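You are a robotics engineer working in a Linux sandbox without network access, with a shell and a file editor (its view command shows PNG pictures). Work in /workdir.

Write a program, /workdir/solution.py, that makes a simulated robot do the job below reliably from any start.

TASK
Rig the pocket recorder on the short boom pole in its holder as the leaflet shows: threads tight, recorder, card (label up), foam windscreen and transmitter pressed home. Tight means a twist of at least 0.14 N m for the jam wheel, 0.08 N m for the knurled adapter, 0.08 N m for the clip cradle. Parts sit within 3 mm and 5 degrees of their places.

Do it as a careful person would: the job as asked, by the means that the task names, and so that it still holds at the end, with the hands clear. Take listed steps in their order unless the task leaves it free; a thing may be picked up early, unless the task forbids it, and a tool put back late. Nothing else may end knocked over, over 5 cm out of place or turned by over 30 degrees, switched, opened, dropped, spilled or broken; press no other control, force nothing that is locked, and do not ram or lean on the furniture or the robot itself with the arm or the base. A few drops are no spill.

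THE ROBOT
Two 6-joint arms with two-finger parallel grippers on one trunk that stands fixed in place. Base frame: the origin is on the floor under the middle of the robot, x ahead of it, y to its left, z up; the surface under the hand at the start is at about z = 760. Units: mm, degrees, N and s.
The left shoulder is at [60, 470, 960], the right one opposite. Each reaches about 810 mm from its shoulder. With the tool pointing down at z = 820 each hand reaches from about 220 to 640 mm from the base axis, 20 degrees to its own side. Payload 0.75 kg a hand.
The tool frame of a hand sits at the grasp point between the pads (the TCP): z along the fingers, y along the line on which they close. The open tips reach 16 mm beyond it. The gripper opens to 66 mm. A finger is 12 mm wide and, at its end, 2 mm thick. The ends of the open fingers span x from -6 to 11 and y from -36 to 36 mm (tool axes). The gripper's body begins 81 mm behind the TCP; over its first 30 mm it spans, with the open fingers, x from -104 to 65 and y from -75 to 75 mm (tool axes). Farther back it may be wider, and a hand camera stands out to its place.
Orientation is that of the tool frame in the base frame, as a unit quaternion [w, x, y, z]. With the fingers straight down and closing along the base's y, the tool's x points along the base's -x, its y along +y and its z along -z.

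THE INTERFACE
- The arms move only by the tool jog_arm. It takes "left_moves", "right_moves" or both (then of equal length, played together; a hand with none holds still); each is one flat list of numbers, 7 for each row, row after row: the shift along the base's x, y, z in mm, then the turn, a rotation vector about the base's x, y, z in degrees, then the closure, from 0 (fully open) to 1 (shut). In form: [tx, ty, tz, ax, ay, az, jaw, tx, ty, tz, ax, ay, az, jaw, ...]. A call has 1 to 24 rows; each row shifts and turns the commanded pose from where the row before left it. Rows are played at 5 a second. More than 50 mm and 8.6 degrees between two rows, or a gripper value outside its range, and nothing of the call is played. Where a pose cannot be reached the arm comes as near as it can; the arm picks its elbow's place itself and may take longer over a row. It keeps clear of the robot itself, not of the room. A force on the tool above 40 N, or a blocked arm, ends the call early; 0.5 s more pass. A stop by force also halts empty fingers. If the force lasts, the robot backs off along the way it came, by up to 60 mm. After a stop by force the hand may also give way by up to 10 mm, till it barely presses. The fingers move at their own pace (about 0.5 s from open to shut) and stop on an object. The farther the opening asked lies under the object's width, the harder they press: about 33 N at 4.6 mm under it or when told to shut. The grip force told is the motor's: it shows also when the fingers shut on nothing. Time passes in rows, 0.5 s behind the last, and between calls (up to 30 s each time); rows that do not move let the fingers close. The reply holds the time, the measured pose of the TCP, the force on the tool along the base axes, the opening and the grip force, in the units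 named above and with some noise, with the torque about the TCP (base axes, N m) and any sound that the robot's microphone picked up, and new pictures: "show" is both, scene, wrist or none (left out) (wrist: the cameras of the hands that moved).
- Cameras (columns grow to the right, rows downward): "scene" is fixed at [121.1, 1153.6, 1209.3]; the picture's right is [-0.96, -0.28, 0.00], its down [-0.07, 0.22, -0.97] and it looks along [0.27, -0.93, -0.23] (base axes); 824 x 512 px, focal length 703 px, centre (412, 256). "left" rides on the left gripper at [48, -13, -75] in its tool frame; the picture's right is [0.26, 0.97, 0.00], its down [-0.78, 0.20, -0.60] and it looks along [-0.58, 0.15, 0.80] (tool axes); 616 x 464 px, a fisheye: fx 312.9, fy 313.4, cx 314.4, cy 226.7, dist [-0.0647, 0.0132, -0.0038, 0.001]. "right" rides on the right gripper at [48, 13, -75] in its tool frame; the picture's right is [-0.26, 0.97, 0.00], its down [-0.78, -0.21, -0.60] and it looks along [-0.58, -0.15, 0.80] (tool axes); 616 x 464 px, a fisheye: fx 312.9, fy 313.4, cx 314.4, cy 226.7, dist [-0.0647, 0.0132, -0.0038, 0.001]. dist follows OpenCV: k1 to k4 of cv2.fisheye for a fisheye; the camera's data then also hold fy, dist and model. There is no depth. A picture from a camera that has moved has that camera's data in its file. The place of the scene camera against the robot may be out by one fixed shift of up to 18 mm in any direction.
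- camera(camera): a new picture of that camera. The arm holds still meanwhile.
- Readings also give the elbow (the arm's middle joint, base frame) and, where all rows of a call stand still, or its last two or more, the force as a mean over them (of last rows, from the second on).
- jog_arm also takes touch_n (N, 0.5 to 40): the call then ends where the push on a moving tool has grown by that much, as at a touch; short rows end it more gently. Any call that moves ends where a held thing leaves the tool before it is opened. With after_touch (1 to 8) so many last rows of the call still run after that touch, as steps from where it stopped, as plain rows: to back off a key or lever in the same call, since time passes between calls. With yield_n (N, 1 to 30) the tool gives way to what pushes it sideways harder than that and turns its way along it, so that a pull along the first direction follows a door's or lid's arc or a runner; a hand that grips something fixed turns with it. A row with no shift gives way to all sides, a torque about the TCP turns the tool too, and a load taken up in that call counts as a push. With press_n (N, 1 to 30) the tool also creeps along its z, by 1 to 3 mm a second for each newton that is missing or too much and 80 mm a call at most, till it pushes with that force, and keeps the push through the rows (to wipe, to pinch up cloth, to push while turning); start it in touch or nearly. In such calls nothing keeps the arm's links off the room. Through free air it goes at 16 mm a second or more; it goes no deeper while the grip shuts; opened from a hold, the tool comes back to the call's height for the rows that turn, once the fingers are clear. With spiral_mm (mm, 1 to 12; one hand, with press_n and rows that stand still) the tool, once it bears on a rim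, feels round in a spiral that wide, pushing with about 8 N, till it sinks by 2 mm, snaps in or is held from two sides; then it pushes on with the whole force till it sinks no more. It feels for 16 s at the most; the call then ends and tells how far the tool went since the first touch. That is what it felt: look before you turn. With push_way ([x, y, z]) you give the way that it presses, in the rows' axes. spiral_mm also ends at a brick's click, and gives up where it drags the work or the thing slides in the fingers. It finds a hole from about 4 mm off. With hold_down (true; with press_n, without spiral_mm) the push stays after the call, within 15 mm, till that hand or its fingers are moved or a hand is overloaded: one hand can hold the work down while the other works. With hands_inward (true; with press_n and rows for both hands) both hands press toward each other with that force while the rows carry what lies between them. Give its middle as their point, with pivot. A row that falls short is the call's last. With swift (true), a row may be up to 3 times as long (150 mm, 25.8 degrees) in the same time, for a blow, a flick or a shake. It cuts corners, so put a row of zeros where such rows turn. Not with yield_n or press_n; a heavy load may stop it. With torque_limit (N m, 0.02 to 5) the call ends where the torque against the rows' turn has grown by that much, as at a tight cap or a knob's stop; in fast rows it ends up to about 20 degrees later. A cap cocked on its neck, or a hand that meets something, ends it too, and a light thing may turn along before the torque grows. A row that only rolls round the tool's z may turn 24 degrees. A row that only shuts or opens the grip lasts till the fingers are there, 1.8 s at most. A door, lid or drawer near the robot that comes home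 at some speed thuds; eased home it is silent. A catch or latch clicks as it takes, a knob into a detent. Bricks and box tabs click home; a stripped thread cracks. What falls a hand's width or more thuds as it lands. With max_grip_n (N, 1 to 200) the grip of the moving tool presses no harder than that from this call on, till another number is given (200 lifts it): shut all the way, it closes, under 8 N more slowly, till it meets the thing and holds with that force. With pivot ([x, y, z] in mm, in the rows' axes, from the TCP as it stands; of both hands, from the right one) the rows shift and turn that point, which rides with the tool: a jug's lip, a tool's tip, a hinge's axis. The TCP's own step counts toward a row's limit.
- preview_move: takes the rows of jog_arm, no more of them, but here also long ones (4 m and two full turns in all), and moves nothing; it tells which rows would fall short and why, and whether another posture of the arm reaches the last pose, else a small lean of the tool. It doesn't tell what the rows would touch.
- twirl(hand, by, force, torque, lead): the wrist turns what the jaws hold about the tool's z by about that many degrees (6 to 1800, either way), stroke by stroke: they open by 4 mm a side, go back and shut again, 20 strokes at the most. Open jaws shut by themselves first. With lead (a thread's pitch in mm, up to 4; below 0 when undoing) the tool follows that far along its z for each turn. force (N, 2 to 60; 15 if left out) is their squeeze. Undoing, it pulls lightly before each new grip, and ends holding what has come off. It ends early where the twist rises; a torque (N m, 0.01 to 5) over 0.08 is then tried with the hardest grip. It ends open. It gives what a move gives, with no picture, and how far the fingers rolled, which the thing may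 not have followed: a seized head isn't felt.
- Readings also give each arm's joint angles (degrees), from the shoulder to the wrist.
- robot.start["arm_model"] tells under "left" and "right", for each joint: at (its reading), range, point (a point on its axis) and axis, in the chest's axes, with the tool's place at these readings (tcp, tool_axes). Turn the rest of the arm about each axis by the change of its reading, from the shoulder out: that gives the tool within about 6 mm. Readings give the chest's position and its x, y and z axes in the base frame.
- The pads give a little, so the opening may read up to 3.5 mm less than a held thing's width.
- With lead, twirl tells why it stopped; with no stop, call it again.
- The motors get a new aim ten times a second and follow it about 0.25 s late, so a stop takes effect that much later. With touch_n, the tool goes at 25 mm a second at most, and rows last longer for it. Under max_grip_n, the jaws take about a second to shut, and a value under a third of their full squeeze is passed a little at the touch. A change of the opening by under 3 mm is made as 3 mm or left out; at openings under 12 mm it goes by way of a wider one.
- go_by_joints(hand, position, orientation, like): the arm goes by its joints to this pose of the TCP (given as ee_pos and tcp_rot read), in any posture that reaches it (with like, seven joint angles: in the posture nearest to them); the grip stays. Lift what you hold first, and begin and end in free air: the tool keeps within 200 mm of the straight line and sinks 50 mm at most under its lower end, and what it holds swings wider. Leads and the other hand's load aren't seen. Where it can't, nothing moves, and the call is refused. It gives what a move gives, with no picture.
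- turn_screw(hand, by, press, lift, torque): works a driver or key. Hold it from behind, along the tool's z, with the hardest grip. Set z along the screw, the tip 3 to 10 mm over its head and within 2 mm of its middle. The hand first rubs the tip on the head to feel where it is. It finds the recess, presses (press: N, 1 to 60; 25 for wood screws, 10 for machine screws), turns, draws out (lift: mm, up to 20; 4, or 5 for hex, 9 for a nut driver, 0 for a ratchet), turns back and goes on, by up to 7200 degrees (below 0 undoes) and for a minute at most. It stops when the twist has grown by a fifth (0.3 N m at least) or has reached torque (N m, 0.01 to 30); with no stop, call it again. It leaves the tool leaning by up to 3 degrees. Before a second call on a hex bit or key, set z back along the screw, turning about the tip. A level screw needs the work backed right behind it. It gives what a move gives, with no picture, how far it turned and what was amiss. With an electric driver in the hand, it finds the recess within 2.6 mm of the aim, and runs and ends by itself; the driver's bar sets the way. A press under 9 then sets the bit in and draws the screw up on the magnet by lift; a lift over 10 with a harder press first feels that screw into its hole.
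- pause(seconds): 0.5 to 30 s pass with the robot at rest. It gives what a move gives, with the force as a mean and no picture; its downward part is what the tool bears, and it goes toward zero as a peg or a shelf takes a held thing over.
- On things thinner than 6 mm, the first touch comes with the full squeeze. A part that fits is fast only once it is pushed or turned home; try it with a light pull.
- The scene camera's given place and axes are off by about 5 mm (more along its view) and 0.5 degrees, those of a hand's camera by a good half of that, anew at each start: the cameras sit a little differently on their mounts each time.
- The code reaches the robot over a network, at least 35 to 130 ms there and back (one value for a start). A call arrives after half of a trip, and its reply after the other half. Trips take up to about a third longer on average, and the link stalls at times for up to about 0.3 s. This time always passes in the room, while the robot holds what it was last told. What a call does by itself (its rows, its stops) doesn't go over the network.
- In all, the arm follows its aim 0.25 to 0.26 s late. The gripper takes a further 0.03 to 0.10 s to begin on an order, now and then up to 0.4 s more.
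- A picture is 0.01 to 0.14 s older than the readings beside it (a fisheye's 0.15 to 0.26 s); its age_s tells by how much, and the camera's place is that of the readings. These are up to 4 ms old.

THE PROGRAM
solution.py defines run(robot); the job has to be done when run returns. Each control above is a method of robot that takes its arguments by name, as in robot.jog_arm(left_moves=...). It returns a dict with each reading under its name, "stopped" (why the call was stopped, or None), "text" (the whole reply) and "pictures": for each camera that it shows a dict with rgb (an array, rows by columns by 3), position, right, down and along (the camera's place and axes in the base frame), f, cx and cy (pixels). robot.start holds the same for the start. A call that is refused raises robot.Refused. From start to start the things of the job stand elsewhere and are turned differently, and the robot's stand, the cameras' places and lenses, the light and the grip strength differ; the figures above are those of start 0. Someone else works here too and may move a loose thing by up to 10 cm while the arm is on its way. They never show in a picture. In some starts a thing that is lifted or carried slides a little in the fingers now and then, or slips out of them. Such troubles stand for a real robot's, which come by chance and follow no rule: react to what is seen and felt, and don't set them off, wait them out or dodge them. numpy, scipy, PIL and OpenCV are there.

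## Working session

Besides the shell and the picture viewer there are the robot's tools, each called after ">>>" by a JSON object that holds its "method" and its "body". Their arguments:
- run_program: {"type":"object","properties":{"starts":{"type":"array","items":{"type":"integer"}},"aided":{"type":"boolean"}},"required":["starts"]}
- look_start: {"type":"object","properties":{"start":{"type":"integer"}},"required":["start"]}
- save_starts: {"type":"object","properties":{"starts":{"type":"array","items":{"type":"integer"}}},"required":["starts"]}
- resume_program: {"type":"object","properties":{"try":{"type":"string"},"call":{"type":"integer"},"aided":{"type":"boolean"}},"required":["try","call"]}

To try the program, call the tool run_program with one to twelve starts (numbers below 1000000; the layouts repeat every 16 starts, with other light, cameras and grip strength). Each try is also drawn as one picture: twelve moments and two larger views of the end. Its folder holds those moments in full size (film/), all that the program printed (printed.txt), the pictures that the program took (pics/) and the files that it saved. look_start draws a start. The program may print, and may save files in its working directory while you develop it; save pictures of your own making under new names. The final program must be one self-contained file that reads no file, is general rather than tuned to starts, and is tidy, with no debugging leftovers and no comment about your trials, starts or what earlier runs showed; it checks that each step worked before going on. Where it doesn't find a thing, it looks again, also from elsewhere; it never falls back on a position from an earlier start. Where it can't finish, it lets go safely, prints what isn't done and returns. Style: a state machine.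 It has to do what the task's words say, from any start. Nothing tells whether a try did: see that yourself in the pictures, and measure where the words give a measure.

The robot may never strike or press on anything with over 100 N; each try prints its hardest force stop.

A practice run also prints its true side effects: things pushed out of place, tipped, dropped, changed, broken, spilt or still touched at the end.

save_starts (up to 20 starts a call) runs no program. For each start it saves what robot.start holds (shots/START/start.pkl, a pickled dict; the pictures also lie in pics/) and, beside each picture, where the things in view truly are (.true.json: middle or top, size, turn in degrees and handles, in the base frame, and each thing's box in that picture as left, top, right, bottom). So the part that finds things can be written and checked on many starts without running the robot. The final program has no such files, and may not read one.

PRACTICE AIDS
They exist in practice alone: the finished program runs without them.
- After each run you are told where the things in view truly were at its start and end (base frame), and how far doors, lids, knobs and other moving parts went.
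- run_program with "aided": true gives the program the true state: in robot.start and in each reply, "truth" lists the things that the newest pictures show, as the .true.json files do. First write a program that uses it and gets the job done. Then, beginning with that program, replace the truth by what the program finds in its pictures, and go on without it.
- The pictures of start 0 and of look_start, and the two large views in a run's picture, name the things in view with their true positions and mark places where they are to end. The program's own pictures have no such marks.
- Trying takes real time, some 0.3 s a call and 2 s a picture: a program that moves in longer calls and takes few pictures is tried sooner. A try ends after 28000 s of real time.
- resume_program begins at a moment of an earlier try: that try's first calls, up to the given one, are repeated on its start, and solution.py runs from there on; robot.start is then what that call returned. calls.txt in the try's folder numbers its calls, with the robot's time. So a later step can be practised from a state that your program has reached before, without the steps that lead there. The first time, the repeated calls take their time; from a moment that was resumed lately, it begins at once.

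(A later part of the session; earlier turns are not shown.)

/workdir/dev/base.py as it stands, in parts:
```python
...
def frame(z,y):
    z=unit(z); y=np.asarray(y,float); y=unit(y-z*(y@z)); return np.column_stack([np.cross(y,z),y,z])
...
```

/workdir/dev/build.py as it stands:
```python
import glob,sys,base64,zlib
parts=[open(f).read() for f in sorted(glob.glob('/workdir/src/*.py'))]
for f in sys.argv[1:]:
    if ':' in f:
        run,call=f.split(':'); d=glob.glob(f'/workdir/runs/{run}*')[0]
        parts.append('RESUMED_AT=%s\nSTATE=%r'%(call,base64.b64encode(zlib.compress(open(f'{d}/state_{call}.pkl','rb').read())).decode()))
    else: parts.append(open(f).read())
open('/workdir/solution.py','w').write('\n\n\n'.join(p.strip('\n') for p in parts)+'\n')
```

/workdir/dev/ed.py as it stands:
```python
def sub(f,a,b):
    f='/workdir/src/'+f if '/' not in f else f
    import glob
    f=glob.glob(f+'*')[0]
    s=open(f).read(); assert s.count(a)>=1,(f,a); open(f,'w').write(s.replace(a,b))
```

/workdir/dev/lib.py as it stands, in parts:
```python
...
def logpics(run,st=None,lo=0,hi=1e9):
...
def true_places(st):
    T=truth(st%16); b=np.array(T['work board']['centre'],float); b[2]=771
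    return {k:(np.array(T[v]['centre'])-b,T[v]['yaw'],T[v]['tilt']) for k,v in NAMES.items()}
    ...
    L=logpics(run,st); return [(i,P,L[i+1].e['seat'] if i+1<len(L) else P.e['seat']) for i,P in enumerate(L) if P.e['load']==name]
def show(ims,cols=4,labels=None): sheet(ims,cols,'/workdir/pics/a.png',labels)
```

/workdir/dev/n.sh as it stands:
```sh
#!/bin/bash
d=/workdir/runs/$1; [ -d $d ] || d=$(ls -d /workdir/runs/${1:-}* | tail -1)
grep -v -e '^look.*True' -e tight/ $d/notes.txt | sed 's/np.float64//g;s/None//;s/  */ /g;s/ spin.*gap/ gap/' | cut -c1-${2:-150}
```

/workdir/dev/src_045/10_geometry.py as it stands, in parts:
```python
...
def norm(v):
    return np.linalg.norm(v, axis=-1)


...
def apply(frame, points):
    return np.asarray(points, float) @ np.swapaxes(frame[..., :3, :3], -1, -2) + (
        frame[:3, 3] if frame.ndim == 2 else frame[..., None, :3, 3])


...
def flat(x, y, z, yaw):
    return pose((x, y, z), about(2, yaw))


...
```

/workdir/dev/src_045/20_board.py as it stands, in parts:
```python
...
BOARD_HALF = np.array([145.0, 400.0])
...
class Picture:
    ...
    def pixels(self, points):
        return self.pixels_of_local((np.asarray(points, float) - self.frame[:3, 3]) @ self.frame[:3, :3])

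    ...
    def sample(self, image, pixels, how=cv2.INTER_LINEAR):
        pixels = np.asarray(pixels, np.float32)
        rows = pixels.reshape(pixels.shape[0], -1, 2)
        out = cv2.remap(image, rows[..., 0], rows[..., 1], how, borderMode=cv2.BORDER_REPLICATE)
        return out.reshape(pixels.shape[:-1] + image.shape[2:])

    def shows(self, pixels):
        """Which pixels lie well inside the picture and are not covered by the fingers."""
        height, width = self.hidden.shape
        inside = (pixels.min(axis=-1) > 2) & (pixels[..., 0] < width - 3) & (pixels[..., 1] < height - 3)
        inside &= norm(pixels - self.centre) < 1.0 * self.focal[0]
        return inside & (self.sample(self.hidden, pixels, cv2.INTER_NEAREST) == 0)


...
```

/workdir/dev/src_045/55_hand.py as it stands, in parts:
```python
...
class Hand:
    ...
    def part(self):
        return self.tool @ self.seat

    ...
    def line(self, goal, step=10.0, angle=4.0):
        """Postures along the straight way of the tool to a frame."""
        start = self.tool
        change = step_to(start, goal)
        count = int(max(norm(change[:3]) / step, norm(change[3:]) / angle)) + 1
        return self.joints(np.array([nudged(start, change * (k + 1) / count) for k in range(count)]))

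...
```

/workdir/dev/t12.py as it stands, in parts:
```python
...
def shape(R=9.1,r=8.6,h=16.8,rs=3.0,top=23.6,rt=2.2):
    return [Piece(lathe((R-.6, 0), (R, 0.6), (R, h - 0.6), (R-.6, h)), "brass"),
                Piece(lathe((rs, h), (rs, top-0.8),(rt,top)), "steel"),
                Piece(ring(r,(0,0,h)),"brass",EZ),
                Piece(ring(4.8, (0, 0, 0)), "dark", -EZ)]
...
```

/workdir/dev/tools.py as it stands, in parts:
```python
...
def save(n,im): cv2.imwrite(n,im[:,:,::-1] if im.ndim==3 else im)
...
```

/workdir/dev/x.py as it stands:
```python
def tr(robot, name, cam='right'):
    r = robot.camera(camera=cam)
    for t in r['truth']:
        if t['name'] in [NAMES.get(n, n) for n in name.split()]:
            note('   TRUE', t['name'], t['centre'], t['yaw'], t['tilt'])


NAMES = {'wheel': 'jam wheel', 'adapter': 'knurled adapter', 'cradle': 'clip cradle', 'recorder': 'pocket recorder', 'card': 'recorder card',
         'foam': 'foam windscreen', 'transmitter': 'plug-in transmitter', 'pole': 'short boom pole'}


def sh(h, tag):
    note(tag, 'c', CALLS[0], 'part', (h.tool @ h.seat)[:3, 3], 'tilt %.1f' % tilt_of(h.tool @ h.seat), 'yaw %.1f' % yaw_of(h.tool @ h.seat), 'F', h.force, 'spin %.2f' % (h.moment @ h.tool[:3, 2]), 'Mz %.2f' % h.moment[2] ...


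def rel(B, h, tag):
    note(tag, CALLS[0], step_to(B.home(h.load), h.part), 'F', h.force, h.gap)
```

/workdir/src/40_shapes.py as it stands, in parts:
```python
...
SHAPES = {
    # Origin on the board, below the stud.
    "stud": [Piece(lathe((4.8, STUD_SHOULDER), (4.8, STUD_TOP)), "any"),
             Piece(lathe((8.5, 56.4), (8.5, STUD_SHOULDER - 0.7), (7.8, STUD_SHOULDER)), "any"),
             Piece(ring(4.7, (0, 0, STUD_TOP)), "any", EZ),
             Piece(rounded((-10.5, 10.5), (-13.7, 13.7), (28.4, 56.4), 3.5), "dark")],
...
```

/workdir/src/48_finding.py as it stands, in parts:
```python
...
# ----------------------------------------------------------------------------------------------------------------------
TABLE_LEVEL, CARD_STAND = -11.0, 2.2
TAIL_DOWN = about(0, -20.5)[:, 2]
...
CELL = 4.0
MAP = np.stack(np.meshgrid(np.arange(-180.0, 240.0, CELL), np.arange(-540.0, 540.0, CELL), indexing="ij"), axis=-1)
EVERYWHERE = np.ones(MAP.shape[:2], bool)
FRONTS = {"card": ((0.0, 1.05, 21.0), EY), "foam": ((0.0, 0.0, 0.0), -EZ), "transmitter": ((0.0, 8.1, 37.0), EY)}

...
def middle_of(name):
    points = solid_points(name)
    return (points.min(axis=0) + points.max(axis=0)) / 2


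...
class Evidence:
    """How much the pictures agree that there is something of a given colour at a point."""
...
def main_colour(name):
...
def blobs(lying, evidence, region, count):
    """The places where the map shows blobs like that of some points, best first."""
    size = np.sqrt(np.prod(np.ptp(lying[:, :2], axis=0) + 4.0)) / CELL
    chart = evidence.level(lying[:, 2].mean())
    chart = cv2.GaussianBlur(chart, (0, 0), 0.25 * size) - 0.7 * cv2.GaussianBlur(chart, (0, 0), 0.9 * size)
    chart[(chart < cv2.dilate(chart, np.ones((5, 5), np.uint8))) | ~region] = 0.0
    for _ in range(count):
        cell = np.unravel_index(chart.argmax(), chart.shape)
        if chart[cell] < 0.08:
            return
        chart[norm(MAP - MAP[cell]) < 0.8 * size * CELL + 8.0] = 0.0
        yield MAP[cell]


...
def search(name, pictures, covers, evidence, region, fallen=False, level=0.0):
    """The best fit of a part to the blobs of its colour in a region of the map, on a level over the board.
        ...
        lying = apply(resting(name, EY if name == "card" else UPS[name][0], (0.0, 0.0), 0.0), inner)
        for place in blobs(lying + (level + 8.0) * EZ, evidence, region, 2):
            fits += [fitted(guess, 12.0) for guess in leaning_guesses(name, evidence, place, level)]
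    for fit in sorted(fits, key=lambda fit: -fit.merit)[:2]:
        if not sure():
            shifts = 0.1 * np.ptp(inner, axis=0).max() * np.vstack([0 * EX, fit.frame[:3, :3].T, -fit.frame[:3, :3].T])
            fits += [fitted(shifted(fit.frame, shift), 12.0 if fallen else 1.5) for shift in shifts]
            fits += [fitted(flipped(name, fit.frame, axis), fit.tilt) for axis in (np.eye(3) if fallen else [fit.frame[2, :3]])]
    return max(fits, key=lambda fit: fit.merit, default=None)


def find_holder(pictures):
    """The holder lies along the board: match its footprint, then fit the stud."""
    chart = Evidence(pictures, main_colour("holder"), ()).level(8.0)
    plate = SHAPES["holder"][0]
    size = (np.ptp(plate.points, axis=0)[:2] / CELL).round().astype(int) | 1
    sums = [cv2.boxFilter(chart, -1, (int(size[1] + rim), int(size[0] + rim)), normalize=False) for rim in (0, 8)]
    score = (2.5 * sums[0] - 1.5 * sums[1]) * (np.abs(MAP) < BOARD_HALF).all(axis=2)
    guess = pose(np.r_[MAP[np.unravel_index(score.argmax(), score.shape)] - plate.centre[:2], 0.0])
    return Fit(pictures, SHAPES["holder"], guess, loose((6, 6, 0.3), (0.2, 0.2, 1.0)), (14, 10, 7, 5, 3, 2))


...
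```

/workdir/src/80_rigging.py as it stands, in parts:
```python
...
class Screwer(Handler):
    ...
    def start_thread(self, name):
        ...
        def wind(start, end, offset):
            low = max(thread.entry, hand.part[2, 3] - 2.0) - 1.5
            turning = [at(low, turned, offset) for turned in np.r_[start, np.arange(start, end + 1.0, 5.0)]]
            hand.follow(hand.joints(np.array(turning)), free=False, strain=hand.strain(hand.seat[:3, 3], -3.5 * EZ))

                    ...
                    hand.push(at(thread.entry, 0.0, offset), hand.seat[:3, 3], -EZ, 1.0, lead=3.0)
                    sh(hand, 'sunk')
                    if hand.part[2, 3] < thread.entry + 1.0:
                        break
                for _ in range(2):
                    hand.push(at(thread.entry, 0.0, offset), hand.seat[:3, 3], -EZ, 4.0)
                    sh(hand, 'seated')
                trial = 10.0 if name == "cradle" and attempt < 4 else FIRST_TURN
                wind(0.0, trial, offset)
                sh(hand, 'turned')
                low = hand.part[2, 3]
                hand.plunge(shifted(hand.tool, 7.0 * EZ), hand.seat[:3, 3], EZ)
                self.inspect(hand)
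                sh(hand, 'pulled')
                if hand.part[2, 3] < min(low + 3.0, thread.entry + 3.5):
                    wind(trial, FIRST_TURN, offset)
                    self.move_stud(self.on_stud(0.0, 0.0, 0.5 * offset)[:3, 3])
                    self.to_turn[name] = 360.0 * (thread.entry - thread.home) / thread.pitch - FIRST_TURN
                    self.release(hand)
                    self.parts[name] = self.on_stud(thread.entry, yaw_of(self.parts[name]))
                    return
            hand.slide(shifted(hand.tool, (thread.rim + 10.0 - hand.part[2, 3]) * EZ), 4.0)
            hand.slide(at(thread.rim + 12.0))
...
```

```bash
cd /workdir/dev; cat > t33.py <<'EOF'
from lib import *
out=[]
for run,st in ((51,4),(51,0)):
    L=[P for P in logpics(run,st,0,45) if P.located]
    us=np.arange(-330,300,2.0); vs=np.arange(620,-620,-2.0); U,V=np.meshgrid(us,vs,indexing='ij')
    pts=np.dstack([U,V,0*U-11]); tot=np.zeros(U.shape+(3,)); W=np.zeros(U.shape)
    for P in L:
        px=P.pixels(pts); w=P.shows(px)*(P.sample((1.0-P.hidden).astype(np.float32),px))*(250/norm(P.frame[:3,3]-pts))**6
        tot+=P.sample(P.soft,px)*w[...,None]; W+=w
    im=np.clip(tot/(W[...,None]+1e-9),0,255).astype(np.uint8)[::-1].copy()
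    for x in range(-300,300,50):
        y=int((298-x)/2); cv2.line(im,(0,y),(10,y),(255,255,0),1); cv2.putText(im,str(x),(12,y+4),0,0.35,(255,255,0),1)
    out.append(im)
from PIL import Image
Image.fromarray(np.vstack(out)).resize((930,945)).save('/workdir/pics/a.png'); print(BOARD_HALF)
EOF
python t33.py; cat ../src/50_room.py
```

```text
[145. 400.]
# ----------------------------------------------------------------------------------------------------------------------
# What the arms must keep clear of
# ----------------------------------------------------------------------------------------------------------------------
BOUNDS = {"wheel": [((-24, 24), (-10, 10), (0, 9.5)), ((-10, 10), (-24, 24), (0, 9.5)), ((-19, 19), (-19, 19), (0, 9.5))],
          "adapter": [((-9, 9), (-9, 9), (0, 24))],
          "cradle": [((-29.5, 29.5), (-50, -16), (16, 39)), ((-26, 26), (-16, 15), (0, 20)),
                     ((-20, 20), (15, 46), (16, 20))],
          "recorder": [((-26, 26), (-55, 55), (0, 31)), ((-21, 21), (55, 82), (3, 27))],
          "card": [((-12, 12), (-1, 1), (0, 32))],
          "foam": [((-29, 29), (-21, 21), (0, 48))],
          "transmitter": [((-10, 10), (-8, 8), (14, 54)), ((-2, 2), (-2, 2), (0, 14))],
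          "holder": [((-55, 55), (-54, 310), (0, 6.6)), ((-17, 17), (-14, 120), (0, 59)), ((-22, 22), (120, 376), (0, 62))],
          "stud": [((-8.5, 8.5), (-8.5, 8.5), (50, STUD_SHOULDER)), ((-5, 5), (-5, 5), (50, STUD_TOP))]}
# Where the holder and what it carries leave little room for a hand.
OVERHANG = [((-5, 5), (-40, 376), (0, 150))]


def boxes_at(frame, spans):
    """Boxes as (frame of the middle, half sizes)."""
    return [(frame @ pose(np.mean(span, axis=1)), np.ptp(span, axis=1) / 2.0) for span in spans]


def fur_box(near_side):
    """The fur windscreen behind the board begins no nearer than a part that has rolled toward it."""
    return boxes_at(np.eye(4), [((near_side, 900), (-170, 55), (0, 100))])


def surroundings(board):
    """The things behind and beside the board, the leaning leaflet, and the robot's own stand."""
    return (boxes_at(np.eye(4), [((240, 900), (-2000, 2000), (0, 108)), ((115, 900), (-2000, -480), (0, 108)),
                                 ((135, 900), (500, 2000), (0, 30))])
            + boxes_at(pose((158, 0, TABLE_LEVEL), about(1, 25)), [((0, 400), (50, 580), (0, 305))])
            + boxes_at(pose(-board), [((-300, 190), (-700, 700), (0, 850)), ((-60, 170), (-580, -360), (0, 900)),
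                                      ((-60, 170), (360, 580), (0, 900))]))


FLOORS = boxes_at(np.eye(4), [((-2000, 2000), (-2000, 2000), (-200, TABLE_LEVEL)),
                              np.c_[np.r_[-BOARD_HALF - 3.0, -200.0], np.r_[BOARD_HALF + 3.0, 0.0]]])


def hand_balls(gap):
    """Balls (x, y, z, radius) in the tool frame that enclose fingers, body and cameras."""
    half = gap / 2
    fingers = [(0.3, half + 1, 14.5, 1.2), (7.7, half + 1, 14.5, 1.2), (-1, half + 3, 7, 2.7), (8, half + 3, 7, 2.7),
               (-2, half + 5, -1, 4.2), (8, half + 5, -1, 4.2), (-5, half + 8, -14, 6.5), (9, half + 8, -14, 6.5),
               (-10, half + 13, -32, 10), (10, half + 13, -32, 10), (-16, half + 17, -56, 13), (17, half + 16, -52, 13),
               (0, 58, -98, 22), (0, 25, -98, 24), (48, 12, -86, 19)]
    body = [(45, 0, -112, 24), (-82, 0, -104, 25), (-85, 0, -130, 30), (-45, 0, -115, 30), (0, 0, -140, 42),
            (0, 0, -200, 45)]
    return np.array(fingers + [(x, -y, z, r) for x, y, z, r in fingers] + body)


def load_balls(name, seat):
    """Small balls along the edges of a held part, in the tool frame."""
    points = np.vstack([corners(*((low, (low + high) / 2, high) for low, high in span)) for span in BOUNDS[name]])
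    return np.c_[apply(seat, points), np.zeros(len(points))]


def clearance(points, radii, boxes):
    """Least gap between sets of balls (... x n x 3) and boxes."""
    columns = np.ascontiguousarray(points.reshape(-1, 3).T, np.float32)
    least = np.full(columns.shape[1], 1e3, np.float32)
    for frame, half in boxes:
        back = inverse(frame).astype(np.float32)
        beyond = np.abs(back[:3, :3] @ columns + back[:3, 3:]) - half[:, None].astype(np.float32)
        gap = np.sqrt((np.maximum(beyond, 0.0) ** 2).sum(axis=0)) + np.minimum(beyond.max(axis=0), 0.0)
        least = np.minimum(least, gap)
    return (least.reshape(points.shape[:-1]) - radii).min(axis=-1)


def room_for(frames, balls, boxes):
    return clearance(apply(frames, balls[:, :3]), balls[:, 3], boxes)
```

View /workdir/pics/a.png

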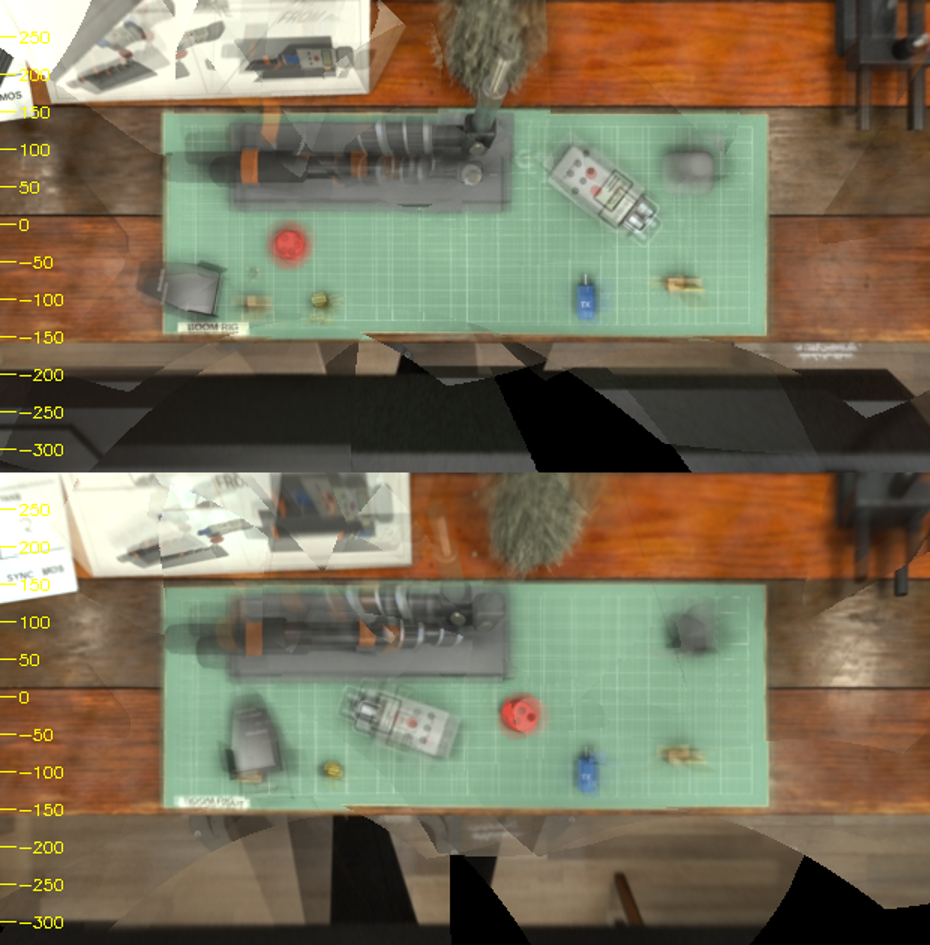

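```bash
cd /workdir/dev; cat > e.py <<'EOF'
from ed import sub
sub('48', '''TABLE_LEVEL, CARD_STAND = -11.0, 2.2''', '''TABLE_LEVEL, TABLE_FRONT, CARD_STAND = -11.0, -160.0, 2.2''')
sub('48', '''np.arange(-180.0, 240.0, CELL)''', '''np.arange(TABLE_FRONT, 240.0, CELL)''')
sub('48', '''EVERYWHERE = np.ones(MAP.shape[:2], bool)
''', '''EVERYWHERE, ON_BOARD = np.ones(MAP.shape[:2], bool), (np.abs(MAP) < BOARD_HALF).all(axis=2)
''')
sub('48', '''    """The places where the map shows blobs like that of some points, best first."""''',
'''    """The places where the map shows blobs like that of some points, best first; those on the board count more."""''')
sub('48', '''    chart[(chart < cv2.dilate(chart, np.ones((5, 5), np.uint8))) | ~region] = 0.0
    for _ in range(count):
        cell = np.unravel_index(chart.argmax(), chart.shape)
        if chart[cell] < 0.08:
''', '''    chart[(chart < np.maximum(cv2.dilate(chart, np.ones((5, 5), np.uint8)), 0.08)) | ~region] = 0.0
    for _ in range(count):
        cell = np.unravel_index((chart * (1.0 + ON_BOARD)).argmax(), chart.shape)
        if chart[cell] == 0.0:
''')
sub('48', '''    return max(fits, key=lambda fit: fit.merit, default=None)''',
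'''    return max((fit for fit in fits if apply(fit.frame, middle_of(name))[0] > TABLE_FRONT),
               key=lambda fit: fit.merit, default=None)''')
sub('48', '''    score = (2.5 * sums[0] - 1.5 * sums[1]) * (np.abs(MAP) < BOARD_HALF).all(axis=2)''', '''    score = (2.5 * sums[0] - 1.5 * sums[1]) * ON_BOARD''')
sub('80', '''np.r_[start, np.arange(start, end + 1.0, 5.0)]]''', '''np.r_[start, np.linspace(start, end, 12)]]''')
sub('80', '''                wind(0.0, trial, offset)
''', '''                wind(0.0, -3.0, offset)
                wind(-3.0, trial, offset)
''')
sub('80', '''                if hand.part[2, 3] < min(low + 3.0, thread.entry + 3.5):''', '''                if hand.part[2, 3] < min(low + np.clip(-0.3 * hand.force[2], 0.0, 2.0) + 1.0, thread.entry + 3.5):''')
EOF
python e.py; cat > t34.py <<'EOF'
from lib import *
note=lambda *a:None
for d in sorted(glob.glob('/workdir/runs/04[59]*')+glob.glob('/workdir/runs/051*')):
    run,st=int(d.split('/')[-1][:3]),int(d.split('start')[-1])
    end=int([l for l in open(d+'/notes.txt') if 'start the wheel' in l][0].split()[1])
    pictures=[P for P in logpics(run,st,0,end) if P.located]
    T=true_places(st); holder=find_holder(pictures); parts={'holder':holder.frame,'stud':flat(*holder.frame[:2,3],0,0)}; out=[]
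    for name in ("wheel","transmitter","cradle","recorder","foam","adapter","card"):
        covers=[(SHAPES[n],f) for n,f in parts.items()]
        fit=search(name,pictures,covers,Evidence(pictures,main_colour(name),covers),EVERYWHERE)
        if fit and fit.merit>0.3: parts[name]=fit.frame
        e=norm(apply(fit.frame,middle_of(name))[:2]-T[name][0][:2]) if fit else -1
        if name=='cradle' or not 0<=e<6: out.append('%s %.2f e%.0f'%(name,fit.merit if fit else 0,e))
    print(run,st,out,flush=True)
EOF
python t34.py
```

```text
45 17 ['cradle 0.73 e1', 'recorder 0.76 e12']
45 18 ['cradle 0.67 e2', 'recorder 0.77 e12']
45 19 ['cradle 0.51 e3', 'recorder 0.80 e13']
45 20 ['cradle 0.58 e2', 'recorder 0.74 e13']
45 21 ['cradle 0.67 e2', 'recorder 0.76 e12']
45 22 ['cradle 0.64 e2', 'recorder 0.72 e12']
45 23 ['cradle 0.57 e1', 'recorder 0.73 e13']
45 24 ['cradle 0.62 e2', 'recorder 0.79 e13']
49 32 ['cradle 0.53 e1', 'recorder 0.69 e13']
49 41 ['cradle 0.55 e2', 'recorder 0.78 e12']
49 42 ['cradle 0.70 e2', 'recorder 0.78 e12']
49 43 ['cradle 0.53 e1', 'recorder 0.69 e13']
49 44 ['cradle 0.73 e2', 'recorder 0.68 e13']
49 45 ['cradle 0.68 e2', 'recorder 0.66 e13']
49 46 ['cradle 0.64 e2', 'recorder 0.79 e13']
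49 47 ['cradle 0.64 e2', 'recorder 0.70 e12']
51 0 ['cradle 0.42 e2', 'recorder 0.71 e13']
51 11 ['cradle 0.49 e1', 'recorder 0.68 e13']
51 2 ['cradle 0.63 e2', 'recorder 0.70 e11']
51 4 ['cradle 0.58 e2', 'recorder 0.78 e13']
51 42 ['cradle 0.70 e2', 'recorder 0.78 e12']
51 46 ['cradle 0.64 e2', 'recorder 0.78 e13']
51 5 ['cradle 0.42 e2', 'recorder 0.76 e12']
51 9 ['cradle 0.57 e2', 'recorder 0.78 e12']
```

```bash
cd /workdir/dev; python build.py rec.py x.py; cat > y.sh <<'EOF'
#!/bin/bash
# thread catch summary
for d in /workdir/runs/${1}_*; do r=$(basename $d); echo $r adapter $(./n.sh $r 170 | grep 'TRUE knurled' | awk '{print $(NF-1)}') cradle $(./n.sh $r 170 | grep 'TRUE clip' | awk '{print $(NF-1)}') turned $(./n.sh $r 170 | grep -c '^turned'); done
EOF
chmod +x y.sh
```

```text
(no output)
```

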